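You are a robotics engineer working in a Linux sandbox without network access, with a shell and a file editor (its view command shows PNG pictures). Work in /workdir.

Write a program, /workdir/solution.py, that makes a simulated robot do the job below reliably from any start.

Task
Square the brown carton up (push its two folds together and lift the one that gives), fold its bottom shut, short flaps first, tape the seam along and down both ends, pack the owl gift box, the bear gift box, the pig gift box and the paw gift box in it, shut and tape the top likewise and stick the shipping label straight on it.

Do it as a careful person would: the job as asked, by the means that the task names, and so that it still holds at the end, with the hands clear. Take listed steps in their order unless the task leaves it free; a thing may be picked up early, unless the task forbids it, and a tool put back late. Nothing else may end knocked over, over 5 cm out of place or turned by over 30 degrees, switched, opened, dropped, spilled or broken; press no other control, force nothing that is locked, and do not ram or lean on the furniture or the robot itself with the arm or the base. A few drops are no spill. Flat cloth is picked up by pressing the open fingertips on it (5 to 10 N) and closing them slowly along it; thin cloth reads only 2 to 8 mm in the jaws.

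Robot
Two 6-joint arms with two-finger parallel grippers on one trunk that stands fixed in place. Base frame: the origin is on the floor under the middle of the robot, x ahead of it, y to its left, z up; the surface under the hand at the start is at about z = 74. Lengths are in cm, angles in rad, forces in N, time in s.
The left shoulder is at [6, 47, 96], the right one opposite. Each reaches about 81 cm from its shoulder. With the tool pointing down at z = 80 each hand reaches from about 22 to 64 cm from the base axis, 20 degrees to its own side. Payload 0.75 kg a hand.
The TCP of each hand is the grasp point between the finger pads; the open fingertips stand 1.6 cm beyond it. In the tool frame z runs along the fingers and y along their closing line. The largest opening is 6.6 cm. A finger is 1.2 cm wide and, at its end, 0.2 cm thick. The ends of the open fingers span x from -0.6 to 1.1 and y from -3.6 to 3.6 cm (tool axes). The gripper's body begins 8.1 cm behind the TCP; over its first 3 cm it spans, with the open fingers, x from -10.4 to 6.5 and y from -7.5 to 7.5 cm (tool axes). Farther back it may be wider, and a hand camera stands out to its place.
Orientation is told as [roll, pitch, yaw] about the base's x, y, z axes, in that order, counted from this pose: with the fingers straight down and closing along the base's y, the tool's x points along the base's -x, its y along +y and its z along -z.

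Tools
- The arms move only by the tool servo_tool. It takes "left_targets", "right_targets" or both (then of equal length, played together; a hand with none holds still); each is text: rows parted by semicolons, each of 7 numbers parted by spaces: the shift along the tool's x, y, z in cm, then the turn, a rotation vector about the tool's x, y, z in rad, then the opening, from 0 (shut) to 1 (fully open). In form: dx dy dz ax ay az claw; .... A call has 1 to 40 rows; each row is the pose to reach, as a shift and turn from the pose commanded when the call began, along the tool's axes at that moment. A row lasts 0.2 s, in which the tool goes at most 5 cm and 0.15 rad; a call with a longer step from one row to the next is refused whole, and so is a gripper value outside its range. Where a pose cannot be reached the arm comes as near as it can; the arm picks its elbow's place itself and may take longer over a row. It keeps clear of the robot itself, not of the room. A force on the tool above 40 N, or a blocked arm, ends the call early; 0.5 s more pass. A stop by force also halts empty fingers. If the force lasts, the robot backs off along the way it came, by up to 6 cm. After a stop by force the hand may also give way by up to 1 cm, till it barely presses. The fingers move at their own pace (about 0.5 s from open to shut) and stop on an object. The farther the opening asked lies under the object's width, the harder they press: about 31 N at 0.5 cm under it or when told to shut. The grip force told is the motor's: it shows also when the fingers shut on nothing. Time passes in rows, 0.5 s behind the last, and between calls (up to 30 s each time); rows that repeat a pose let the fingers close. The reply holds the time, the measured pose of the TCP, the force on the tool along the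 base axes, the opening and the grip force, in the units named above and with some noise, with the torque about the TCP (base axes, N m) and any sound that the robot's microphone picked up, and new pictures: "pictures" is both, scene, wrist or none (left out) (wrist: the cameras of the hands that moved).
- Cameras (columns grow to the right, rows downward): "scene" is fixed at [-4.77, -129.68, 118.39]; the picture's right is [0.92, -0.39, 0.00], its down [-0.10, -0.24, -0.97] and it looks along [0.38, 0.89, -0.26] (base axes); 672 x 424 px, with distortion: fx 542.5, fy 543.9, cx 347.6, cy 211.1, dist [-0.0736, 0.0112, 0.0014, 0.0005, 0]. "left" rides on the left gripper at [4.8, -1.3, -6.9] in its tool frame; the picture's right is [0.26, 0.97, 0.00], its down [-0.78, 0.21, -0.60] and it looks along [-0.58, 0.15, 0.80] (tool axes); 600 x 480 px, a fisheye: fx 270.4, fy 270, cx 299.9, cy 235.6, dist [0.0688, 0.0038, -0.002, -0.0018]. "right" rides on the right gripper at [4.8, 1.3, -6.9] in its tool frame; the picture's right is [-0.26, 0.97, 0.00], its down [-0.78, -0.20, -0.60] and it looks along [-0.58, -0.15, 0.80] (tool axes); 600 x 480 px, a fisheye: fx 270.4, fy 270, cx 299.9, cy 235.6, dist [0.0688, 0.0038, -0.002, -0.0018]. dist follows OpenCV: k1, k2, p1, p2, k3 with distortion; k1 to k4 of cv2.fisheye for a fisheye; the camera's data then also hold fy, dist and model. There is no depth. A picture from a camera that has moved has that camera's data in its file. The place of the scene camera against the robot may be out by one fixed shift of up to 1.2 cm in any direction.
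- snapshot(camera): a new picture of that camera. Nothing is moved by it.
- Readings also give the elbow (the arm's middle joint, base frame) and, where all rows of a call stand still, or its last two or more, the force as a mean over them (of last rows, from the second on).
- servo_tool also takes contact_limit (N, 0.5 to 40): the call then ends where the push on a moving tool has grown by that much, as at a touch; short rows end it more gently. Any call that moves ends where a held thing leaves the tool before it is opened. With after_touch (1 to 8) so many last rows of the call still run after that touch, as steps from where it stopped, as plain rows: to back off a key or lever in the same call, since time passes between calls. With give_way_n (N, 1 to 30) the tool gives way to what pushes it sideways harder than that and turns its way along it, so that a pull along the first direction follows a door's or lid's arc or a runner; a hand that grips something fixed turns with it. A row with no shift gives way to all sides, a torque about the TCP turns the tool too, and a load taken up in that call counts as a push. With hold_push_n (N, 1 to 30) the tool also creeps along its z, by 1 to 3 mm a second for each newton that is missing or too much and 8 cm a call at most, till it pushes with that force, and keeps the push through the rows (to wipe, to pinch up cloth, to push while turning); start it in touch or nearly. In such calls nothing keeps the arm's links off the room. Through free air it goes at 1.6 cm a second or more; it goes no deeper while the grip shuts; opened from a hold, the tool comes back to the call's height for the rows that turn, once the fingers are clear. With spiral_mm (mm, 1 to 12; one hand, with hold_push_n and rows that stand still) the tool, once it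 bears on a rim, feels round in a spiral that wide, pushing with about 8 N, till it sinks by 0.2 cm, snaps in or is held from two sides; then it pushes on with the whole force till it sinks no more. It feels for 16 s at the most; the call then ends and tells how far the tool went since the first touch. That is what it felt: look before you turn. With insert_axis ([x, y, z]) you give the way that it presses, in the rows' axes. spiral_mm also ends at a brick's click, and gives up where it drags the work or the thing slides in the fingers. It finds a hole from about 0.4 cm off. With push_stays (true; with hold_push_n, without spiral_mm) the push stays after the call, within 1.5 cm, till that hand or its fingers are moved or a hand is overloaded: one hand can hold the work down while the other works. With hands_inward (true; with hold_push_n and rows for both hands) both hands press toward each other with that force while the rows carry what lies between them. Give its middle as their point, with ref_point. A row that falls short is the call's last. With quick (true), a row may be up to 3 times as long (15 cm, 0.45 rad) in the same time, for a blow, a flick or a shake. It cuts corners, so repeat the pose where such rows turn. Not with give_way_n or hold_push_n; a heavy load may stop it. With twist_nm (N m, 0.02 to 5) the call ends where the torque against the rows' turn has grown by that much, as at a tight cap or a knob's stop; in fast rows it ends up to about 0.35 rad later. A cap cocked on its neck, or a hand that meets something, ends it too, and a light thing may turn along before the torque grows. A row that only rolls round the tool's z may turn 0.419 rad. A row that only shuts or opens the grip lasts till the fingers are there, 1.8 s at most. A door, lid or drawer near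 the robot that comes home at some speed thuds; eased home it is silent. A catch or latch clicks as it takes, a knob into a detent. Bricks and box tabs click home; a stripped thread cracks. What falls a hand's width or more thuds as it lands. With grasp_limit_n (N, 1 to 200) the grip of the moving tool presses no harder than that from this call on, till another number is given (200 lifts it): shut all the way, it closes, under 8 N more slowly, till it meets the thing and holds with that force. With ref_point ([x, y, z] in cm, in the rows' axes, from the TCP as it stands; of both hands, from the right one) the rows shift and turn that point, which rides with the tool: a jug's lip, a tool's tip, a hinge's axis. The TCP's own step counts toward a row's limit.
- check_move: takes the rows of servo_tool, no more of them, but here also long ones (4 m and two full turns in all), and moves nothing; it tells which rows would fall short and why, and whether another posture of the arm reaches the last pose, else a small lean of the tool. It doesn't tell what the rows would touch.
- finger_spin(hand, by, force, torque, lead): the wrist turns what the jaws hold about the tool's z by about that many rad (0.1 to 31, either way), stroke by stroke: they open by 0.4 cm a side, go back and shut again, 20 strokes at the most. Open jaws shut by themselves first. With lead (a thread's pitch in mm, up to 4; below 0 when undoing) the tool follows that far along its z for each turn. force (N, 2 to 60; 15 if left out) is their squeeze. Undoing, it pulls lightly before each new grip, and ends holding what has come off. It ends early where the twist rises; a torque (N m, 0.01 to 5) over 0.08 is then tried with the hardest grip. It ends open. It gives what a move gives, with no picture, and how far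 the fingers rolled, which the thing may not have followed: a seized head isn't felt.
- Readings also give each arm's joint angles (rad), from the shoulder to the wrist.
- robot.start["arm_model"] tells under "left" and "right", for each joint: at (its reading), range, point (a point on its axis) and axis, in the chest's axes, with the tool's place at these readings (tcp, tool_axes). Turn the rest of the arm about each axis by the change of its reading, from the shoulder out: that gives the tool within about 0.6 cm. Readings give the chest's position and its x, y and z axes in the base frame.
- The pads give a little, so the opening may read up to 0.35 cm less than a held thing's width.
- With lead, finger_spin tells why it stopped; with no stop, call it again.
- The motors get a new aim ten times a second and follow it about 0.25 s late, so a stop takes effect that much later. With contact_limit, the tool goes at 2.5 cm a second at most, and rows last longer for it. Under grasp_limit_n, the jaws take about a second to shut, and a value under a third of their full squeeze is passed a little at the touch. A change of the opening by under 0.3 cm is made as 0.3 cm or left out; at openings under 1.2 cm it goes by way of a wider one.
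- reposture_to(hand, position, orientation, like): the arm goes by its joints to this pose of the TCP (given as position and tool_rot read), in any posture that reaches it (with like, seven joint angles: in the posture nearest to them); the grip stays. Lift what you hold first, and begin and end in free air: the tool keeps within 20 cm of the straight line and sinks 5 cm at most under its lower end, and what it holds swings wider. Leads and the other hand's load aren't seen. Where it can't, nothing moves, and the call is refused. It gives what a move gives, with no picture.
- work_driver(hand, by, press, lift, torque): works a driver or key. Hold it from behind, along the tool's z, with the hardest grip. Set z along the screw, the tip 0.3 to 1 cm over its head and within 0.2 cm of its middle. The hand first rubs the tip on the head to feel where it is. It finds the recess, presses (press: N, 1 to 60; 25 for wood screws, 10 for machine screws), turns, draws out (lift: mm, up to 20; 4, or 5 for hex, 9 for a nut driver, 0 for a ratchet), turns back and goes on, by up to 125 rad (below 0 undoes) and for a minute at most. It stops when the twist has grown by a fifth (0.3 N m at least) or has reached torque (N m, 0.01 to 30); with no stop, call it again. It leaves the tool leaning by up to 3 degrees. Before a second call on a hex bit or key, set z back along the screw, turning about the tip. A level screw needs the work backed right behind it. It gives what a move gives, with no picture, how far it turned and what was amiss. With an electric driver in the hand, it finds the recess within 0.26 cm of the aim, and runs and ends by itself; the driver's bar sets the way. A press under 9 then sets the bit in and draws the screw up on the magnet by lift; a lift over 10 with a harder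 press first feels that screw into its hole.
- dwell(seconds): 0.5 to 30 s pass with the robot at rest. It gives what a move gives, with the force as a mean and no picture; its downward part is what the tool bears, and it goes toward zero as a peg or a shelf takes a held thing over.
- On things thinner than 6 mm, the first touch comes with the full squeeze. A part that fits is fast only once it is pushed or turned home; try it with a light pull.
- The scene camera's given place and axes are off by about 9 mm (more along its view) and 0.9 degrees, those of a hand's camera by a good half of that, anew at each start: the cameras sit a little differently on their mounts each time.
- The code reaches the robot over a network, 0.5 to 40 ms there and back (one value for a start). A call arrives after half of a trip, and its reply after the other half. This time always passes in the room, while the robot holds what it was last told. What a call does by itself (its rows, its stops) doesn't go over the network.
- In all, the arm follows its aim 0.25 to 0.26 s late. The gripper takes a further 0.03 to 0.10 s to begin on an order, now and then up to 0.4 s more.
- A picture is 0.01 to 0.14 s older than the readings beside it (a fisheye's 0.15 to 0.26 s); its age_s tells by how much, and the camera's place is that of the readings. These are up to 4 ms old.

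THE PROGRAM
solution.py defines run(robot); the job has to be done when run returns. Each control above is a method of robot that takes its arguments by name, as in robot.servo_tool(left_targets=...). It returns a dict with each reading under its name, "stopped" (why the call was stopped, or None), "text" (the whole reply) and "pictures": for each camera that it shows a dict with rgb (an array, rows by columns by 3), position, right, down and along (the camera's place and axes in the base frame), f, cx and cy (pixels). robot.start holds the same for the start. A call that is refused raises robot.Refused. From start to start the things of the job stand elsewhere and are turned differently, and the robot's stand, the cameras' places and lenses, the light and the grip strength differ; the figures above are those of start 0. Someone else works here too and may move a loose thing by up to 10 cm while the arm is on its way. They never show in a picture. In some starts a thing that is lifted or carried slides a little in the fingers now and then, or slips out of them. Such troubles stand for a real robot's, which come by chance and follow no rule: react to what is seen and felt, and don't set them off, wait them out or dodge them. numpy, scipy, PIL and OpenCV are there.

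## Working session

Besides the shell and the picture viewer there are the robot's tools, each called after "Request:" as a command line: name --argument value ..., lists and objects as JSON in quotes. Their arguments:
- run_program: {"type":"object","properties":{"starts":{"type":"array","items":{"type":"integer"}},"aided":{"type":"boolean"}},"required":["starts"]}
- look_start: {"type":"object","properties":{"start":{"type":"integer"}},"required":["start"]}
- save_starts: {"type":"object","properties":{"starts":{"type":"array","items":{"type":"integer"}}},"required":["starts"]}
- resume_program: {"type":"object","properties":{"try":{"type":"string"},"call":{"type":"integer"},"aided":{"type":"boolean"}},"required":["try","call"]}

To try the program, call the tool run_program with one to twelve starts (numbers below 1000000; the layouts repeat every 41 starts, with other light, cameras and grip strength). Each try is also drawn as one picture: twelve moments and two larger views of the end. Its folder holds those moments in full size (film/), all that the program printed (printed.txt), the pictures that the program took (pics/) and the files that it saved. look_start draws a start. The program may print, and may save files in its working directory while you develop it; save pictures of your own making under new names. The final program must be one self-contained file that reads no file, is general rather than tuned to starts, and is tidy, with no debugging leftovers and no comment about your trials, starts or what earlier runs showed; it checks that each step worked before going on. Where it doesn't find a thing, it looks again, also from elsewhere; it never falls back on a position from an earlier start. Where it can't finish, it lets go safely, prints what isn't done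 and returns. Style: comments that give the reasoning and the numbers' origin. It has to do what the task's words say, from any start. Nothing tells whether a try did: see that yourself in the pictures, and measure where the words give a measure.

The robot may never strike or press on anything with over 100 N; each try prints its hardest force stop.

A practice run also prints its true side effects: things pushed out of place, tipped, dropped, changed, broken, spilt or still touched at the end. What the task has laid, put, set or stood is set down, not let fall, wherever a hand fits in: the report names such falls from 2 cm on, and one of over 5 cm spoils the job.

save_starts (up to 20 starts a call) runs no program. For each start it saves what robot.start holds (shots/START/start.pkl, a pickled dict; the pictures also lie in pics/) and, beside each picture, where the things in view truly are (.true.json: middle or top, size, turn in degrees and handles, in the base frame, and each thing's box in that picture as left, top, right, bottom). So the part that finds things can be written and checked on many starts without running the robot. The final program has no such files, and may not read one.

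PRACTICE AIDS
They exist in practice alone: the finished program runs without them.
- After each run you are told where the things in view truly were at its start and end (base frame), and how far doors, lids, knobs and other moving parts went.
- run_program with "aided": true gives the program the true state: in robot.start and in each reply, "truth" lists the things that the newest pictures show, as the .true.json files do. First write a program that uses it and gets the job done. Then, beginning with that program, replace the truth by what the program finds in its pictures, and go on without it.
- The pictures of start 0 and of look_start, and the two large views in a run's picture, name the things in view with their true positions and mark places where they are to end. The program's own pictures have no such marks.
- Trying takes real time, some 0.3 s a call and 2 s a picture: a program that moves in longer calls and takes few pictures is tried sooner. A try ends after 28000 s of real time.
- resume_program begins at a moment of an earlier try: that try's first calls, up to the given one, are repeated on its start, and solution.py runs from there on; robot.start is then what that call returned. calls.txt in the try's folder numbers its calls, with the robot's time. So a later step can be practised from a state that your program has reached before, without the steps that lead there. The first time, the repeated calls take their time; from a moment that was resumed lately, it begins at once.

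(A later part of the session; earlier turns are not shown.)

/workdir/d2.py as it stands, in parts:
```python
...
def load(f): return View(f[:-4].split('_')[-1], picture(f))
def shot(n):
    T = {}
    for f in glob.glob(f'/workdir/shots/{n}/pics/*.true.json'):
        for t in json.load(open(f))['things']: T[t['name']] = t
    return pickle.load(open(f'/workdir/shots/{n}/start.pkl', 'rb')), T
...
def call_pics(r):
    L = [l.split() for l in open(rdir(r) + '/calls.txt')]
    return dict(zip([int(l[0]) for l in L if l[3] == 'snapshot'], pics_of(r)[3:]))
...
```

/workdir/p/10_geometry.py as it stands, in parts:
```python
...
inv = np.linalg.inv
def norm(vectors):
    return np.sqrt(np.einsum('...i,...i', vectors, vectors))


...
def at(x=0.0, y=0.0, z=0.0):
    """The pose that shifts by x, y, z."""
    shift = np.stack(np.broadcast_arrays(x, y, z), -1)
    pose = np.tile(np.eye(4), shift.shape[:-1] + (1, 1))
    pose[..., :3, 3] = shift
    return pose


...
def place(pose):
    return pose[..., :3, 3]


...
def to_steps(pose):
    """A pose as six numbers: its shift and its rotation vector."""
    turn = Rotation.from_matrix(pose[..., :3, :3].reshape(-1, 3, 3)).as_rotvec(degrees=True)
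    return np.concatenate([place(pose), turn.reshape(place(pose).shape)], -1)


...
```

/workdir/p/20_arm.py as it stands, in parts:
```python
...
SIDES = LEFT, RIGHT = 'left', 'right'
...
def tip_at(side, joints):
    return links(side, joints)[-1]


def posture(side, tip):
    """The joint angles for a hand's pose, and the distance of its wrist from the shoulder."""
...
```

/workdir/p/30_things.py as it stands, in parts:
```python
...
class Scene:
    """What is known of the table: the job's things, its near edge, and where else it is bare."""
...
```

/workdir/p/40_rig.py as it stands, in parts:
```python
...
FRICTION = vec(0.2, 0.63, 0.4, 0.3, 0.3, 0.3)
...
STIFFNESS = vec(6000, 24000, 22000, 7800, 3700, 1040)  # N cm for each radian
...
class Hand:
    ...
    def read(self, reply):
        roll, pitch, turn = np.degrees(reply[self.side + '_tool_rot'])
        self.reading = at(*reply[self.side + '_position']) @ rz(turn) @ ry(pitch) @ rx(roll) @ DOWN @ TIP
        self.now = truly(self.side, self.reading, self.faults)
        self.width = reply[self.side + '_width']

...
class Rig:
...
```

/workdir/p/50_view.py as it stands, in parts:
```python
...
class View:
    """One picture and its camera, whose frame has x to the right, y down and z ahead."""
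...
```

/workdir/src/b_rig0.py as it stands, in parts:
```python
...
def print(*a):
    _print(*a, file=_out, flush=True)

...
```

```bash
cd /workdir && export OMP_NUM_THREADS=1 OPENBLAS_NUM_THREADS=1 && sed -n 1,62p p/20_arm.py && cat > tmp/ph.py <<'EOF'
exec(open('/workdir/d2.py').read())
S = shot(0)[0]; rig = Rig(SimpleNamespace(start=S), Scene())
mount = {s: inv(rig.hands[s].reading) @ View(s, S['pictures'][s]).pose for s in SIDES}
def jac(side, q):
    T = tip_at(side, q); N = tip_at(side, q + np.degrees(1e-4) * np.eye(6))
    d = (place(N) - place(T)) / 1e-4
    w = np.radians(to_steps(inv(T) @ N)[:, 3:]) @ T[:3, :3].T / 1e-4
    return np.hstack([d, w])
tau = np.radians(FRICTION) * STIFFNESS
def info(r, call, side):
    pose = at(z=-8) @ load(call_pics(r)[call]).pose @ inv(mount[side])
    q, span = posture(side, pose); J = jac(side, q); P = np.linalg.inv(J) * tau
    C = J[:, :3].T @ np.diag(1 / STIFFNESS) @ J[:, :3]
    print(r, call, side, place(pose).round(1), 'dir', pose[:3, 2].round(2), 'q', q.round(), 'phantom', norm(P[:3].T).round(), 'kz %.0f' % (1 / C[2, 2]), 'Kdiag', np.diag(np.linalg.inv(C)).round())
if __name__ == '__main__':
  for r, c in [((146, 241), 170), ((146, 241), 189), ((146, 244), 148), ((146, 244), 169), ((143, 232), 180), ((143, 232), 218), ((143, 232), 256), ((143, 231), 177), ((143, 231), 208), ((133, 225), 173)]:
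    info(r, c, LEFT); info(r, c + 1, RIGHT)
EOF
python3 tmp/ph.py
```

```text
# ==== The arms ====================================================================================
# Lengths and ranges are those of robot.start["arm_model"]. Of the seven joints that are read the
# third never moves and is left out. The wrist is kept bent one way (joint 5 above zero), so that
# each pose has one posture and no move passes the straight wrist, where the joints would jump.

SIDES = LEFT, RIGHT = 'left', 'right'
OTHER = {LEFT: RIGHT, RIGHT: LEFT}
MIRROR = {LEFT: -1, RIGHT: 1}
SHOULDER = {LEFT: vec(6, 47, 96), RIGHT: vec(6, -47, 96)}
UPPER_ARM, CRANK, FOREARM = np.hypot(30, 6), atan2(6, 30), 30.0
REACH = 60.0  # shoulder to wrist; the arm is straight at 60.6
JOINT_LOW, JOINT_HIGH = vec(-175, -104, 11, -175, 6, -175), vec(175, 70, 178, 175, 126, 175)
TIP = at(0.25, 0, 1.6)  # from the TCP to the point between the fingers' ends
WRIST_TO_TIP = ry(90) @ at(z=19.97) @ TIP


def links(side, joints):
    """Poses of the upper arm's crank, the elbow, the wrist and the fingertips."""
    q = np.moveaxis(joints, -1, 0)
    m = MIRROR[side]
    crank = at(*SHOULDER[side]) @ rz(m * q[0]) @ ry(q[1]) @ at(z=30)
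    elbow = crank @ at(6) @ ry(q[2] - 90)
    wrist = elbow @ at(FOREARM) @ rx(m * q[3]) @ ry(q[4]) @ rx(m * q[5])
    return crank, elbow, wrist, wrist @ WRIST_TO_TIP


def tip_at(side, joints):
    return links(side, joints)[-1]


def posture(side, tip):
    """The joint angles for a hand's pose, and the distance of its wrist from the shoulder."""
    wrist = at(*-SHOULDER[side]) @ tip @ inv(WRIST_TO_TIP)
    x, y, z = np.moveaxis(place(wrist), -1, 0)
    span = norm(place(wrist))
    bend = np.degrees(np.arccos(np.clip(
        (span ** 2 - UPPER_ARM ** 2 - FOREARM ** 2) / (2 * UPPER_ARM * FOREARM), -1, 1)))
    waist = atan2(y, x)
    lean = atan2(np.hypot(x, y), z) - atan2(FOREARM * sin(bend), UPPER_ARM + FOREARM * cos(bend))
    w = ry(90 - lean - bend) @ rz(-waist) @ wrist
    m = MIRROR[side]
    return np.stack([m * waist, lean - CRANK, bend + CRANK,
                     m * atan2(w[..., 1, 0], -w[..., 2, 0]),
                     np.degrees(np.arccos(np.clip(w[..., 0, 0], -1, 1))),
                     m * atan2(w[..., 0, 1], w[..., 0, 2])], -1), span


def truly(side, reading, faults):
    """Where a hand is, given the faults of its six joints' zeros and of its foot's place."""
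    return at(*faults[6:]) @ tip_at(side, posture(side, reading)[0] + faults[:6])


def joint_room(joints, span):
    """How far a posture is from its limits, with 4 degrees counted like 1 cm of clearance."""
    return np.minimum(np.minimum(joints - JOINT_LOW, JOINT_HIGH - joints).min(-1) / 4, REACH - span)


# Bulk is told by balls: x, y, z, radius and depth, which is how far behind the fingertips the ball
# lies. What is carried has depth 0, like the fingertips: it may touch what is worked on.

def balls(centres, radius, depth=0.0):
    centres = np.asarray(centres, float)
(146, 241) 170 left [37.6 -1.  71.2] dir [ 0.03  0.04 -1.  ] q [57. 66. 44. -3. 71. 37.] phantom [ 0. 16. 18.  0.  1.  0.] kz 6 Kdiag [3. 5. 8.]
(146, 241) 171 right [ 31.7 -18.3  72.4] dir [ 0.07 -0.01 -1.  ] q [ 50.  31. 114.  -6.  33.  69.] phantom [1. 9. 6. 0. 1. 0.] kz 13 Kdiag [ 5.  5. 20.]
(146, 241) 189 left [37.4 -1.2 71.1] dir [ 0.02  0.03 -1.  ] q [57. 66. 44. -2. 71. 37.] phantom [ 0. 16. 18.  0.  1.  0.] kz 6 Kdiag [3. 5. 8.]
(146, 241) 190 right [ 32.  -18.8  72.5] dir [ 0.06 -0.01 -1.  ] q [ 49.  31. 114.  -6.  33.  68.] phantom [1. 9. 6. 0. 1. 0.] kz 13 Kdiag [ 5.  5. 20.]
(146, 244) 148 left [33.9 17.8 74.5] dir [ 0.1  -0.66 -0.75] q [ 31.  30. 132. 108.  33. 116.] phantom [ 1. 10.  6.  3.  0.  0.] kz 8 Kdiag [10. 15. 22.]
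(146, 244) 149 right [ 35.3 -24.5  73.7] dir [ 0.15  0.53 -0.83] q [ 23.  27. 135.  98.  26. -57.] phantom [ 1. 10.  6.  4.  0.  0.] kz 11 Kdiag [12. 12. 28.]
(146, 244) 169 left [33.7 17.7 74.1] dir [ 0.1  -0.65 -0.75] q [ 31.  30. 132. 108.  32. 116.] phantom [ 1. 10.  6.  3.  0.  0.] kz 8 Kdiag [10. 15. 23.]
(146, 244) 170 right [ 35.6 -24.7  73.5] dir [ 0.15  0.53 -0.83] q [ 22.  27. 134.  98.  26. -58.] phantom [ 1. 10.  6.  4.  0.  0.] kz 11 Kdiag [12. 12. 27.]
(143, 232) 180 left [37.5  5.  74. ] dir [ 0.09 -0.64 -0.76] q [ 43.  40. 105.  87.  24. -29.] phantom [1. 9. 7. 3. 0. 0.] kz 6 Kdiag [ 8. 18. 16.]
(143, 232) 181 right [ 40.4 -38.4  73.9] dir [-0.01  0.56 -0.83] q [ -6.  32. 120.  51.  46. -53.] phantom [1. 9. 6. 1. 0. 0.] kz 12 Kdiag [ 7.  6. 15.]
(143, 232) 218 left [35.7 -1.  74. ] dir [-0.   -0.65 -0.76] q [ 49.  45.  93.  72.  27. -14.] phantom [0. 9. 8. 3. 0. 0.] kz 6 Kdiag [ 5. 17. 12.]
(143, 232) 219 right [ 32.8 -44.3  73.8] dir [ 0.24  0.51 -0.83] q [-21.  23. 145.  78.  35. -72.] phantom [ 1. 12.  6.  3.  0.  0.] kz 16 Kdiag [14.  7. 31.]
(143, 232) 256 left [37.5 12.  74.1] dir [ 0.07 -0.64 -0.76] q [ 35.  36. 115.  90.  29. -42.] phantom [1. 9. 6. 3. 0. 0.] kz 7 Kdiag [ 9. 15. 17.]
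(143, 232) 257 right [ 39.1 -31.6  73.9] dir [ 0.01  0.56 -0.83] q [  6.  31. 124.  62.  39. -51.] phantom [1. 9. 6. 2. 0. 0.] kz 12 Kdiag [ 8.  8. 17.]
(143, 231) 177 left [ 28.4 -19.3  71.2] dir [ 0.11 -0.66 -0.74] q [ 69.  67.  54.  24.  20. -76.] phantom [ 0. 13. 14.  3.  1.  0.] kz 3 Kdiag [ 4. 30. 14.]
(143, 231) 178 right [ 31.3 -37.9  72. ] dir [-0.04 -0.01 -1.  ] q [ 20.  22. 136.   1.  24.   9.] phantom [ 1. 10.  6.  0.  1.  0.] kz 29 Kdiag [ 5.  7. 36.]
(143, 231) 208 left [ 31.1 -15.   73.8] dir [ 0.02 -0.65 -0.76] q [  63.   59.   64.   41.   25. -148.] phantom [ 0. 11. 11.  2.  1.  0.] kz 4 Kdiag [ 4. 22. 11.]
(143, 231) 209 right [ 32.2 -56.5  74.6] dir [-0.01  0.61 -0.8 ] q [-40.  32. 120.  32.  59. -67.] phantom [1. 9. 6. 1. 1. 0.] kz 14 Kdiag [ 8.  5. 15.]
(133, 225) 173 left [33.3 -2.  73.3] dir [ 0.   -0.63 -0.78] q [ 52.  45.  94.  72.  24. -14.] phantom [0. 9. 8. 3. 0. 0.] kz 6 Kdiag [ 5. 19. 14.]
(133, 225) 174 right [ 33.1 -44.2  73.8] dir [ 0.16  0.53 -0.83] q [-20.  25. 141.  67.  37. -64.] phantom [ 1. 11.  6.  3.  0.  0.] kz 16 Kdiag [12.  8. 26.]
```

```bash
cd /workdir; ls; wc -l p/*.py; ls runs | tail -20
```

```text
__pycache__
add_log3.py
add_n.py
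add_once.py
add_r.py
add_sq.py
add_tape.py
add_trace.py
d2.py
dev.py
dev_job.py
dev_log.py
dry.py
dry_more.py
ed.py
exp
final_106.py
final_108.py
final_116.py
final_121.py
final_128.py
final_133.py
final_143.py
g.sh
mk.py
mk.sh
mkf.py
o.sh
o2.sh
p
p_bak10
p_bak11
p_bak12
p_bak13
p_bak14
p_bak15
p_bak16
p_bak17
p_bak18
p_bak19
p_bak20
p_bak7
p_bak8
p_bak9
peek.py
peek2.py
pics
probe.py
runs
s.sh
shots
solution.py
src
start0
t.sh
tmp
truth.py
   147 p/10_geometry.py
   119 p/20_arm.py
   385 p/30_things.py
   269 p/40_rig.py
   139 p/50_view.py
   116 p/55_fit.py
   337 p/60_eyes.py
   618 p/70_plans.py
   610 p/80_job.py
  2740 total
141_start225
142_start225
143_start229
143_start230
143_start231
143_start232
143_start233
143_start234
143_start235
143_start236
144_start232
145_start231
146_start237
146_start238
146_start239
146_start240
146_start241
146_start242
146_start243
146_start244
```

```bash
cd /workdir; cat p/40_rig.py
```

```text
# ==== Driving the arms ============================================================================
# The joints are springs with friction. Each is sent further than it is meant to go: by what its
# friction holds back, by what it sags, and by what a wanted push or a load bends it. The figures
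# come from comparing commands with readings, in free air and pressing on the table.

FRICTION = vec(0.2, 0.63, 0.4, 0.3, 0.3, 0.3)
SAG = vec(0, 0.23, 0.11, 0, 0, 0)
STIFFNESS = vec(6000, 24000, 22000, 7800, 3700, 1040)  # N cm for each radian
JAW = 6.6
REST = {side: at(30, -38 * MIRROR[side], 106) @ pointing(20 * MIRROR[side], 0) for side in SIDES}

# A waypoint with the force that the hand is to exert there.
Push = namedtuple('Push', 'pose force')
# What a hand carries, in the hand's frame; `contact` is the point with which it pushes.
Load = namedtuple('Load', 'bulk grip weight balance contact', defaults=[NOTHING, None, 0.0, 0 * Z, 0 * Z])


class Hand:
    """One hand: where it is meant to be (`aim`), was sent (`sent`) and is (`now`)."""

    def __init__(self, side, reply):
        self.side, self.load, self.faults = side, Load(), np.zeros(9)
        self.read(reply)
        self.claw = min(self.width / JAW, 1.0)
        self.halt()

    def read(self, reply):
        roll, pitch, turn = np.degrees(reply[self.side + '_tool_rot'])
        self.reading = at(*reply[self.side + '_position']) @ rz(turn) @ ry(pitch) @ rx(roll) @ DOWN @ TIP
        self.now = truly(self.side, self.reading, self.faults)
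        self.width = reply[self.side + '_width']

    def correct(self, faults):
        self.faults = self.faults + faults
        now = truly(self.side, self.reading, self.faults)
        self.aim, self.now = now @ inv(self.now) @ self.aim, now

    def halt(self):
        self.aim, self.sent = self.now, self.reading
        self.force, self.drag = 0 * Z, SAG / FRICTION

    @property
    def miss(self):
        return place((self.now - self.aim) @ at(*self.load.contact))

    def hold(self, thing, grip):
        self.load = Load(moved(inv(grip), thing.bulk), grip, thing.WEIGHT,
                         *apply(inv(grip), [thing.BALANCE, thing.CONTACT]))

    def trim(self, share):
        """Rows count from the robot's last command, which is never told. A hand that rests off
        its aim in free air shows that this lies elsewhere than thought."""
        self.sent = self.sent @ blend(at(), inv(self.aim) @ self.now, share)

    def bulk(self):
        return arm_bulk(self.side, posture(self.side, self.now)[0], self.claw, self.load.bulk)

    def commands(self, poses, forces):
        """What to send so that the hand passes through these poses with these forces."""
        joints = posture(self.side, at(*-self.faults[6:]) @ [self.aim, *poses])[0]
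        drags = []
        for step in wrap(np.diff(joints, axis=0)):
            self.drag = np.clip(self.drag + step / 0.23, -1, 1)
            drags.append(self.drag)
        joints = joints[1:]
        points = [self.load.contact, self.load.balance]
        nudged = tip_at(self.side, joints[:, None] + np.degrees(1e-4) * np.eye(6))
        levers = (apply(nudged, points) - apply(tip_at(self.side, joints), points)[:, None]) / 1e-4
        torques = np.einsum('njk,nk->nj', levers[:, :, 0], forces)
        torques += levers[:, :, 1, 2] * self.load.weight
        joints = joints - self.faults[:6] + FRICTION * drags - SAG + np.degrees(torques / STIFFNESS)
        return tip_at(self.side, np.clip(joints, JOINT_LOW, JOINT_HIGH))


class Rig:
    def __init__(self, robot, scene):
        self.robot, self.scene = robot, scene
        self.hands = {side: Hand(side, robot.start) for side in SIDES}
        self.left, self.right = self.hands.values()
        self.heard = ''
        self.random = np.random.default_rng(0)

    def take(self, reply):
        for hand in self.hands.values():
            hand.read(reply)
        self.heard += str(reply.get('heard', ''))
        return reply

    def wait(self, seconds):
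        calls = int(np.ceil(seconds / 30))
        for _ in range(calls):
            self.take(self.robot.dwell(seconds=max(seconds / calls, 0.5)))

    def send(self, commands, **limits):
        """Plays poses row by row. Tells whether a touch that was asked for ended them early."""
        for first in range(0, len(next(iter(commands.values()))), 40):
            rows = {}
            for side, poses in commands.items():
                hand, poses = self.hands[side], poses[first:first + 40]
                steps = to_steps(TIP @ inv(hand.sent) @ poses @ inv(TIP))
                rows[side + '_targets'] = '; '.join(
                    ' '.join('%.4f' % v for v in (*s[:3], *np.radians(s[3:]), hand.claw))
                    for s in steps)
                hand.sent = poses[-1]
            reply = self.take(self.robot.servo_tool(**rows, **limits))
            why = reply['stopped'] or next((key for key in reply if 'out of reach' in key), None)
            if why:
                touched = 'contact_limit' in limits and 'as much as was asked' in why
                for side in SIDES:
                    if side in commands or side + ' hand' in why:
                        self.hands[side].halt()
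                expect(touched, why)
                return True
        return False

    def move(self, ways, speed=8.0, stay=0, **limits):
        """Takes the hands straight from waypoint to waypoint, in step with each other.

        `ways` gives each hand its poses or pushes. A row lasts 0.2 s; in it a hand turns at most
        6.5 degrees and its push changes by at most 1.5 N, which bends the arm by up to 1.3 cm.
        """
        keys = {side: [Push(self.hands[side].aim, self.hands[side].force)]
                + [key if isinstance(key, Push) else Push(key, 0 * Z) for key in way]
                for side, way in ways.items()}
        poses, forces = ({side: [] for side in ways} for _ in range(2))
        for k in range(1, max(map(len, keys.values()))):
            legs = {side: (way[min(k, len(way)) - 1], way[min(k, len(way) - 1)])
                    for side, way in keys.items()}
            rows = max(max(*np.divide(apart(a.pose, b.pose), (0.2 * speed, min(0.7 * speed, 6.5))),
                           norm(b.force - a.force) / 1.5, 1) for a, b in legs.values())
            shares = np.linspace(0, 1, int(np.ceil(rows)) + 1)[1:]
            for side, (a, b) in legs.items():
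                poses[side] += list(blend(a.pose, b.pose, shares))
                forces[side] += list(a.force + np.outer(shares, b.force - a.force))
        commands = {}
        for side in ways:
            hand = self.hands[side]
            commands[side] = hand.commands(poses[side] + poses[side][-1:] * stay,
                                           np.array(forces[side] + forces[side][-1:] * stay))
            hand.aim, hand.force = keys[side][-1]
        # A trim, or friction that changes sides, may make a step too long for one row.
        legs = {side: list(zip([self.hands[side].sent, *way], way)) for side, way in commands.items()}
        rows = np.max([[np.divide(apart(*leg), (4.5, 8)) for leg in way] for way in legs.values()], (0, 2))
        return self.send({side: np.concatenate([blend(*leg, np.linspace(0, 1, int(n) + 2)[1:])
                                                for leg, n in zip(way, rows)])
                          for side, way in legs.items()}, **limits)

    def glide(self, ways, speed=8.0):
        """A move that ends in free air, where the hands can be trimmed."""
        self.move(ways, speed)
        for side in ways:
            hand = self.hands[side]
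            if not near(hand.aim, hand.now, 1.5, 6):
                hand.trim(1)
                self.move({side: [hand.aim]})
            hand.trim(0.6)

    def grip(self, side, claw, force=200):
        """Opens or shuts the fingers and tells the width at which they stand."""
        hand = self.hands[side]
        hand.claw = claw
        self.move({side: [Push(hand.aim, hand.force)]}, stay=3 if force == 200 else 7,
                  grasp_limit_n=force)
        return hand.width

    def press(self, side, pose, force, within=2.0):
        """Presses on a surface that is thought to lie at `pose`, and tells where it does lie.

        The arm is a spring, so the force is right only once the aim is where the hand is held.
        """
        hand, along, found = self.hands[side], force / norm(force), pose
        self.move({side: [Push(pose, hand.force if hand.force.any() else 0.3 * force), Push(pose, force)]}, 5)
        for _ in range(3):
            sunk = hand.miss @ along
            found = at(*sunk * along) @ found
            expect(apart(found, pose)[0] < within, f'the {side} hand met no surface where expected')
            self.move({side: [Push(found, force)]})
            if abs(hand.miss @ along) < 0.2:
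                break
        return found

    def travel(self, side, goal, claw=None):
        """Takes a hand to a pose in free air, round whatever is in the way."""
        hand = self.hands[side]
        if claw is None or hand.load.grip is not None:
            claw = hand.claw
        route = self.route(hand, goal, max(claw, hand.claw))
        hand.claw, poses = claw, []
        for first, last in zip(route, route[1:]):
            probe = tip_at(side, np.linspace(first, last, 21))
            rows = max(20 * np.max(np.transpose(apart(probe[:-1], probe[1:])) / (3.4, 6.3)),
                       np.abs(last - first).max() / 10)
            poses += list(tip_at(side, np.linspace(first, last, int(rows) + 2)[1:]))
        self.glide({side: poses}, 18)

    def route(self, hand, goal, claw):
        """Postures between which the joints can run evenly with 3 cm to spare, or near the two
        ends with as much as there is. Ways round are drawn at random, mostly with the arm raised."""
        side, load = hand.side, hand.load.bulk
        ends, span = posture(side, np.array([hand.aim, goal]))
        expect(joint_room(ends[1], span[1]) > -0.3, f'a pose is out of the {side} arm\'s reach')
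        least_joint_room = min(*joint_room(ends, span), 3) - 0.5
        blocks, beside = self.scene.blocks(), self.hands[OTHER[side]].bulk()
        end_bulk = arm_bulk(side, ends, claw, load)

        def gaps(bulk):
            return np.concatenate([self.scene.gaps(bulk, blocks, bare=-1), gap_to_itself(bulk, load)[..., None] + 2,
                                   gap_between(bulk, beside)[..., None] - 1], -1)

        def spare_at(joints):
            bulk, needed = arm_bulk(side, joints, claw, load), 3.0
            for end in end_bulk:
                gone = norm(bulk[..., :3] - end[:, :3]).max(-1, keepdims=True)
                needed = np.minimum(needed, gaps(end) + 0.15 * gone - 0.7)
            outward = apply(rz(-MIRROR[side] * joints[..., 0]) @ at(*-SHOULDER[side]) @ links(side, joints)[2], [0 * Z])
            return np.minimum(gaps(bulk) - needed, outward[..., 0] - 6).min(-1)

        def spare(routes, samples):
            return spare_at(np.linspace(routes[:, :-1], routes[:, 1:], samples)).min((0, 2))

        def low_route():
            """The even way, with each pose raised or lowered to be low, free and near the one before."""
            heights = np.arange(-40, 25, 2)
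            joints, span = posture(side, at(z=heights) @ tip_at(side, np.linspace(*ends, 36))[1:-1, None])
            lack = np.maximum(least_joint_room - joint_room(joints, span), -spare_at(joints))
            routes, sums = ends[None, :1], 0
            for stage, costs in zip([*joints, ends[1:]], [*heights + 60 * np.maximum(lack + 1, 0) ** 2, 0]):
                totals = sums + norm(stage[:, None] - routes[:, -1]) ** 2 / 6
                routes, sums = np.hstack([routes[totals.argmin(1)], stage[:, None]]), totals.min(1) + costs
            return routes[0]

        # A load is carried low, so that it doesn't fall far if it slips.
        if hand.load.weight and spare((route := low_route())[None], 4)[0] > -1.2:
            return route
        if spare(ends[None], 60)[0] >= 0:
            return ends
        nearest, most = None, -np.inf
        for spread in np.linspace(0.5, 2, 10):
            shares = np.sort(np.clip(self.random.uniform(-0.4, 1.4, (30, 2, 6)), 0, 1), 1)
            vias = ends[0] + shares * (ends[1] - ends[0])
            vias += spread * self.random.normal((0, -14, -6, 0, 0, 0), (6, 12, 14, 8, 12, 8), vias.shape)
            routes = np.insert(np.clip(vias, JOINT_LOW + 6, JOINT_HIGH - 6), [0, 2], ends, axis=1)
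            lengths = norm(np.diff(routes, axis=1) * (2, 2, 1.5, 1, 1, 0.7)).sum(1)
            rough = spare(routes, 8)
            for i in np.argsort(lengths - 1000 * np.minimum(rough, 0))[:3]:
                fine = spare(routes[[i]], 40)[0]
                if fine >= 0:
                    return routes[i]
                if fine > most:
                    nearest, most = routes[i], fine
        expect(most > -1.5, f'the {side} hand finds no free way')
        return nearest

    def back_off(self, side):
        """Out of whatever a hand was doing: back along its fingers, and up."""
        hand = self.hands[side]
        if hand.now[2, 3] < TABLE + 28:
            back = hand.now @ at(z=-5)
            self.move({side: [hand.now, back, at(z=8) @ back]}, 5)

    def rests(self, side):
        return near(self.hands[side].aim, REST[side], 3, 10)

    def rest(self, *sides):
        for side in sides:
            if not self.rests(side):
                self.travel(side, REST[side], 1.0)
```

```bash
cd /workdir; sed -n 1,330p p/80_job.py
```

```text
# ==== The job =====================================================================================

GIFT_SQUEEZE = 10  # holds a gift box, and doesn't dent it
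DRAG = -9 * Z  # more than the joints' friction can take away
PAT = -6 * Z  # sticks the label, and hardly bends the flap under it
HOLD_DOWN = -18 * Z  # flattens both long flaps, and keeps the carton from sliding under the gun
FLAP_LOOK = LEFT, 38, 60  # from this far and at this slope, both long flaps are wholly in view


# What a hand holds, how wide the fingers stand on it, and how it is put down safely.
Held = namedtuple('Held', 'name thing width put_down')


class Job:
    def __init__(self, robot):
        self.scene = Scene()
        self.things, self.rig = self.scene.things, Rig(robot, self.scene)
        self.eyes = Eyes(self.rig)
        self.folding = self.taping = self.packing = self.packer = self.needed = self.gun_home = None
        self.higher = 0.06  # the fingertips come to rest that much too low
        self.risings = ()  # how far the walls may have risen
        self.complaints = ''  # what has gone wrong so far
        self.unsure = ()  # flaps that may stand anyhow if the step breaks off
        self.held, self.troubles = {}, (Trouble, robot.Refused)

    @property
    def carton(self):
        return self.things['carton']

    @carton.setter
    def carton(self, carton):
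        self.things['carton'] = carton

    def reach(self, name, plans, *claws, alone=True):
        """Takes the hands to the starts of their plans and looks again from there, since a thing
        may be moved while they are on their way. Returns the plans, put right by that look, or
        none if it was."""
        before, sides = self.things[name].pose, [plan.side for plan in plans]
        if least_room(plans) < -1.5:
            if alone:  # it may have been seen wrongly
                self.eyes.find(name, sides[0])
            raise Trouble(f'there is no room for the hands at the {name}')
        self.rig.rest(*(side for side in SIDES if alone and side not in sides))
        for plan, claw in sorted(zip(plans, claws), key=lambda pair: self.rig.rests(pair[0].side)):
            self.rig.travel(plan.side, plan.path[0], claw)
        if not self.eyes.glance(name, *sides, 'scene'):
            self.eyes.find(name, sides[0])
        elif near(before, self.things[name].pose, 1.5, 6):
            return [plan._replace(path=self.things[name].pose @ inv(before) @ plan.path) for plan in plans]
        return []

    def approach(self, name, planner, *claws, alone=True):
        """Plans and reaches until the thing is found where it was planned for."""
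        for _ in range(3):
            plans = planner(self.things[name])
            if plans := self.reach(name, [plans] if isinstance(plans, Plan) else plans, *claws, alone=alone):
                return plans
        raise Trouble(f'the {name} is not where it seemed to be')

    def carry(self, side, name, put_down):
        hand, thing = self.rig.hands[side], self.things.pop(name)
        hand.hold(thing, inv(thing.pose) @ hand.now)
        self.held[side] = Held(name, thing, hand.width, partial(put_down, side))

    def see_load(self, side, *cameras):
        name, thing, width, _ = self.held[side]
        grip = self.eyes.grip_on(side, name, thing, side, *cameras)
        expect(self.rig.hands[side].width > width / 2, f'the {name} has slipped out')
        return grip

    def release(self, side, claw, thing=None):
        hand, held = self.rig.hands[side], self.held.pop(side)
        self.things[held.name] = thing or held.thing.but(pose=hand.now @ inv(hand.load.grip))
        hand.load = Load()
        self.rig.grip(side, claw)

    def lower(self, side):
        """Sets the load down on the table under the hand."""
        hand = self.rig.hands[side]
        bulk = moved(hand.now, hand.load.bulk)
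        self.rig.move({side: [at(z=TABLE - (bulk[:, 2] - 0.6 * bulk[:, 3]).min()) @ hand.now]}, 5)
        self.release(side, 0.6)
        self.rig.back_off(side)

    # ---- Making room

    def lay_out(self):
        """Chooses where each step is done as if the gift boxes weren't there."""
        self.eyes.survey()
        clear = self.scene.without(*GIFT_SIZES)
        self.taping, plans = choose_taping_spot(clear)
        self.folding, folding = choose_folding_spot(clear, self.taping)
        squaring, opening = choose_squaring_spot(clear, self.carton, self.folding)
        for self.packer in SIDES:  # the left hand is nearer to the boxes, the right one to the carton
            self.packing, packing = choose_packing_spot(clear, self.taping, self.packer)
            if least_room(packing[:len(GIFT_SIZES)]) > 0.3:
                break
        cartons = (self.taping, self.folding, self.packing.but(pose=self.packing.pose @ at(2)), self.packing,
                   Flat(squaring.pose @ at(0, 7)))
        bulk = np.vstack([plan.swept.reshape(-1, 5) for plan in plans + folding + opening + packing]
                         + [moved(carton.pose, carton.bulk) for carton in cartons])
        self.needed = bulk[bulk[:, 2] - bulk[:, 3] < TABLE + 7]

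    def in_the_way(self, name):
        gift = self.things[name]
        later = self.scene.without(carton=self.packing)
        return (gap_between(moved(gift.pose, gift.bulk), self.needed) < 2
                or plan_take_gift(later, name, self.packer).cost > 1.5)

    def make_room(self):
        """A box that the packing hand can't take is first passed to it by the other one."""
        ways = list(itertools.product(SLOTS, SIDES))
        while ways := [way for way in ways if self.in_the_way(way[0])]:
            name, side = min(ways, key=lambda way: (
                plan_take_gift(self.scene, *way).cost + 3 * (way[1] != self.packer)))
            self.take_gift(name, side)
            self.park_gift(side)
            ways = [way for way in ways if way not in ((name, side), (name, OTHER[self.packer]))]

    def take_gift(self, name, side, carton=None):
        rig, hand = self.rig, self.rig.hands[side]
        plan, = self.approach(name, lambda _: plan_take_gift(self.scene, name, side, carton), 1.0)
        before = self.things[name].pose
        rig.glide({side: plan.path[1:2]})
        expect(self.eyes.glance(name, side) and near(before, self.things[name].pose, 1.5, 10),
               f'the {name} box is not under the hand')
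        goal = self.things[name].pose @ inv(before) @ plan.path[2]
        rig.move({side: [goal @ at(z=-4), goal]}, 4, contact_limit=12)
        expect(hand.miss[2] < self.things[name].half[2] - 0.5, f'a finger met the {name} box')
        expect(4.3 < rig.grip(side, 0, GIFT_SQUEEZE) < 5.9, f'the {name} box is not in the fingers')
        self.carry(side, name, self.park_gift)
        rig.move({side: plan_lift(self.scene, hand).path})

    def park_gift(self, side):
        rig, gift = self.rig, self.held[side].thing
        scene = self.scene.without(later=self.packing) if side == self.packer else self.scene
        plan = plan_park_gift(scene, gift, side, rig.hands[side].load.grip, self.needed, self.packer)
        spot = plan.path[-1] @ inv(rig.hands[side].load.grip)
        rig.travel(side, plan.path[0])
        grip = self.see_load(side)
        rig.move({side: at(z=vec(2, -0.2)) @ spot @ grip}, 5)
        self.release(side, 1.0, gift.but(pose=spot))
        rig.glide({side: [spot @ grip @ at(z=-8)]})

    # ---- Squaring up

    def drag(self, chooser, down=DRAG):
        """The carton doesn't follow exactly, so its goal is chosen anew after each stroke."""
        rig = self.rig

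        def stroke(side, path, *_):
            sunk = rig.press(side, path[1], down) @ inv(path[1])
            way = place(path[-2]) - place(path[1])
            pull = down + 0.4 * norm(down) * way / max(norm(way), 4)  # against the table's friction
            return side, [*(Push(sunk @ pose, pull) for pose in path[1:-1]), Push(sunk @ path[-2], down), *path[-2:]]

        for _ in range(6):
            goal = chooser()
            strokes, squared = plan_drag(self.scene, self.carton, goal), isinstance(goal, Carton)
            if not strokes:
                return
            if plans := self.reach('carton', strokes[0], *[float(squared)] * 2):
                rig.move(dict(itertools.starmap(stroke, reversed(plans))), 5)
                self.carton = self.carton.but(pose=plans[0].path[-1] @ inv(plans[0].path[0]) @ self.carton.pose)
                if squared:
                    self.eyes.find('carton', RIGHT, 30, 80)
                else:
                    self.see_walls()

    def touch_table(self, side, pose):
        """How much higher than thought the fingertips meet the table, starting from this pose."""
        self.rig.glide({side: [at(z=1.5) @ pose]}, 5)
        expect(self.rig.move({side: [at(z=-2.5) @ pose]}, 2, contact_limit=5), 'the table is not felt')
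        return self.rig.hands[side].now[2, 3] - pose[2, 3]

    def raise_walls(self):
        """The left fingertips stand on the table as a stop. The right ones push the other fold
        toward them and lift it, then lead it round, pressing toward its crease to stay on it.

        The push opens the carton only if it meets the fold within about 0.15 cm of its middle. The
        way in which a try fails tells whether the next must be higher, lower or gentler. A fold that
        has risen already can't be met so exactly, and is caught between half open fingers.
        """
        rig, fork = self.rig, isinstance(self.carton, Carton)
        left, right = self.approach('carton', lambda carton: plan_square(self.scene, *flattened(carton)),
                                    0, 0.45 * fork)
        flat, risen = flattened(self.carton)
        turn, hardest = flat.pose[:3, :3], hardest_squeeze(flat) - 1.5 * self.complaints.count('blocked')
        stop, clear = at(z=self.touch_table(LEFT, left.path[1])) @ left.path[2:4]
        raised_by = at(*turn @ (0, 2, 0.5)) if fork else at(z=self.touch_table(RIGHT, right.path[1]) + self.higher)
        beside, fold = raised_by @ right.path[2:4]
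        for _ in range(2):  # each time trims the hand to the height
            rig.glide({RIGHT: [at(z=1) @ beside, beside, blend(beside, fold, 0.4)]}, 4)
        rig.move({LEFT: [stop, Push(stop, -8 * Z)], RIGHT: [fold]}, 3)

        def spoke(angle):
            return turn @ (0, cos(angle), -sin(angle))

        def pushes(angle, less=0, deeper=0):
            squeeze = np.interp(angle, (10, 30, 80, 110, OVERBEND), (hardest, 9, 7, 7, 3)) - less
            diagonal = WIDTH * spoke(angle) + LENGTH * spoke(0)
            force = squeeze * diagonal / norm(diagonal) + np.interp(angle, (10, 80), (0, 8)) * spoke(angle)
            return (Push(stop, -0.5 * squeeze * spoke(0) - 8 * Z),
                    Push(at(*2 * WIDTH * spoke(risen) - (2 * WIDTH - deeper) * spoke(angle)) @ fold, force))

        def squeeze_along(angles, less=0, stay=0):
            """Tells how far apart the folds are then."""
            angles = np.maximum(angles, risen)
            rig.move(dict(zip(SIDES, zip(*(pushes(angle, less) for angle in angles)))), 3, stay)
            if rig.right.miss @ spoke(angles[-1]) > 1.8:
                self.higher -= 0.15
                raise Trouble('the fingertips slipped over the fold')
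            return apart(rig.left.now, rig.right.now)[0]

        def too_low(way_back, why):
            self.higher += 0.15
            squeeze_along(way_back, 3)
            raise Trouble(why)

        self.risings = 8, 22, 40, 60, 80
        # At 30 degrees the folds are 1.3 cm nearer to each other, unless the carton only tilts.
        shut = squeeze_along((risen, 5), stay=8) - 0.6
        if squeeze_along((14, 22, 30)) > shut and not fork:
            too_low((22, 14, 7, risen), 'the carton does not open')
        squeeze_along(range(40, 81, 10))
        self.carton = raised(Flat(flat.pose @ at(0, 1)), 90)
        # Without its stop the carton slides off unless it is pinned down. The right hand has come
        # from below, so its joints' friction may bear all its push until it has turned back by 0.3 cm.
        pin, *arc = (pushes(angle, deeper=rig.right.miss @ spoke(80) + back)[1]
                     for angle, back in np.linspace((80, 0.3), (OVERBEND, 0), 6))
        rig.move({RIGHT: [pin]}, 1, stay=3)
        if rig.right.miss @ spoke(80) > 0.3:
            too_low(range(70, 20, -10), 'the fingertips slide down the wall')
        rig.move({LEFT: [stop, clear, *left.path[4:]]})
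        rig.move({RIGHT: arc}, 4)
        rig.wait(15)
        rig.move({RIGHT: [Push(pose, force * share) for share, (_, (pose, force)) in
                          zip((0.6, 0.4, 0.3, 0.2, 0), map(pushes, (125, 115, 105, 95, 85)))]}, 3)
        rig.glide({RIGHT: [at(*turn @ (0, -4, 4)) @ rig.right.aim]})

    def see_walls(self):
        """How far the short walls have risen."""
        flat, _ = flattened(self.carton)
        shapes = [flat, *(raised(flat, angle) for angle in self.risings)]
        flat, risen = flattened(self.eyes.find('carton', RIGHT, 30, 60, shapes))
        if risen < 5:
            self.carton = flat
        return risen

    def square_up(self):
        for enough in (83, 83, 78, 78):  # folding the flaps draws the last few degrees straight
            if self.see_walls() > enough:
                return
            self.drag(lambda: choose_squaring_spot(self.scene, self.carton, self.folding)[0])
            self.raise_walls()
        raise Trouble('the carton does not stay square')

    def stand_up(self):
        rig, goal = self.rig, self.carton.put_at(self.packing if self.carton.floored else self.folding)
        if self.carton.upright:
            return
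        plan, = self.approach('carton', lambda tube: plan_stand(self.scene, tube, goal), 0.9)
        rig.move({RIGHT: plan.path[1:2]}, 5)
        self.pinch(RIGHT)
        rig.move({RIGHT: plan.path[2:-1]})
        self.release(RIGHT, 0.6, goal)
        rig.glide({RIGHT: plan.path[-1:]})

    def pinch(self, side):
        if not 0.1 < self.rig.grip(side, 0) < 0.7:
            self.rig.grip(side, 0.6)
            raise Trouble('the flap is not in the fingers')
        self.carry(side, 'carton', self.lower)

    # ---- Folding

    def slide(self, side, goal, leaving=None):
        """`leaving` is the way out for the other hand, if that is still at the carton."""
        rig, beside = self.rig, self.rig.hands[OTHER[side]].bulk() if leaving else NOTHING
        plan, = self.approach('carton', lambda carton: plan_slide(self.scene, carton, goal, side, beside),
                              0.6, alone=not leaving)
        rig.move({side: plan.path[1:2]}, 6)
        self.pinch(side)
        if leaving:
            rig.glide(leaving)
        rig.move({side: plan.path[2:-1]}, 6)
        self.release(side, 0.6)
        rig.glide({side: plan.path[-1:]})

    def lead_to(self, goal, within=1.5):
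        for _ in range(4):
            carton = self.eyes.find('carton', LEFT)
            goal = carton.put_at(goal)
            if near(carton.pose, goal.pose, within, 3.3 * within):
                return
            self.slide(RIGHT, goal)
        raise Trouble('the carton does not get to its place')

    def bend(self, pair, angle, seconds, rest):
        """Holds a pair of flaps at an angle until their creases have set, to come to `rest`. A flap
        takes about 4 N."""
        plans = self.approach('carton', lambda carton: plan_bend(self.scene, carton, pair, angle), 0, 0)
        ways = {}
        for plan in plans:
            steps = np.diff(place(plan.path), axis=0)
            pushes = np.clip(1.35 * np.arange(-1, len(steps) - 1), 0, 4) / np.maximum(norm(steps), 0.1)
            ways[plan.side] = list(map(Push, plan.path[1:], steps * pushes[:, None]))
        self.unsure = pair
        self.rig.move(ways, 5)
        expect(all(norm(hand.miss) < 2 for hand in self.rig.hands.values()), 'a flap is jammed')
        self.rig.wait(seconds)
        self.rig.glide({plan.side: plan.path[::-1] for plan in plans})
        self.carton = self.carton.with_flaps(pair, rest)
        self.eyes.find('carton', *FLAP_LOOK)
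        self.unsure = ()
        return self.carton.flaps[list(pair)].mean()

    def splay(self, pair, rest):
        if self.carton.flaps[list(pair)].max() > rest / 2:
            self.bend(pair, SPLAY[rest], 10, rest)

    def fold_short(self):
        """The long flaps jam on short ones that stand more than about 6 degrees open, so these are
        overbent, for which the long ones must make way. Without a floor the carton would shear under
        the first, level part of that push, which is therefore done while they still keep it square."""
        self.lead_to(self.folding)
        if not self.carton.floored and self.carton.flaps[list(SHORT)].min() < 30:
            self.bend(SHORT, 90, 5, 58)
```

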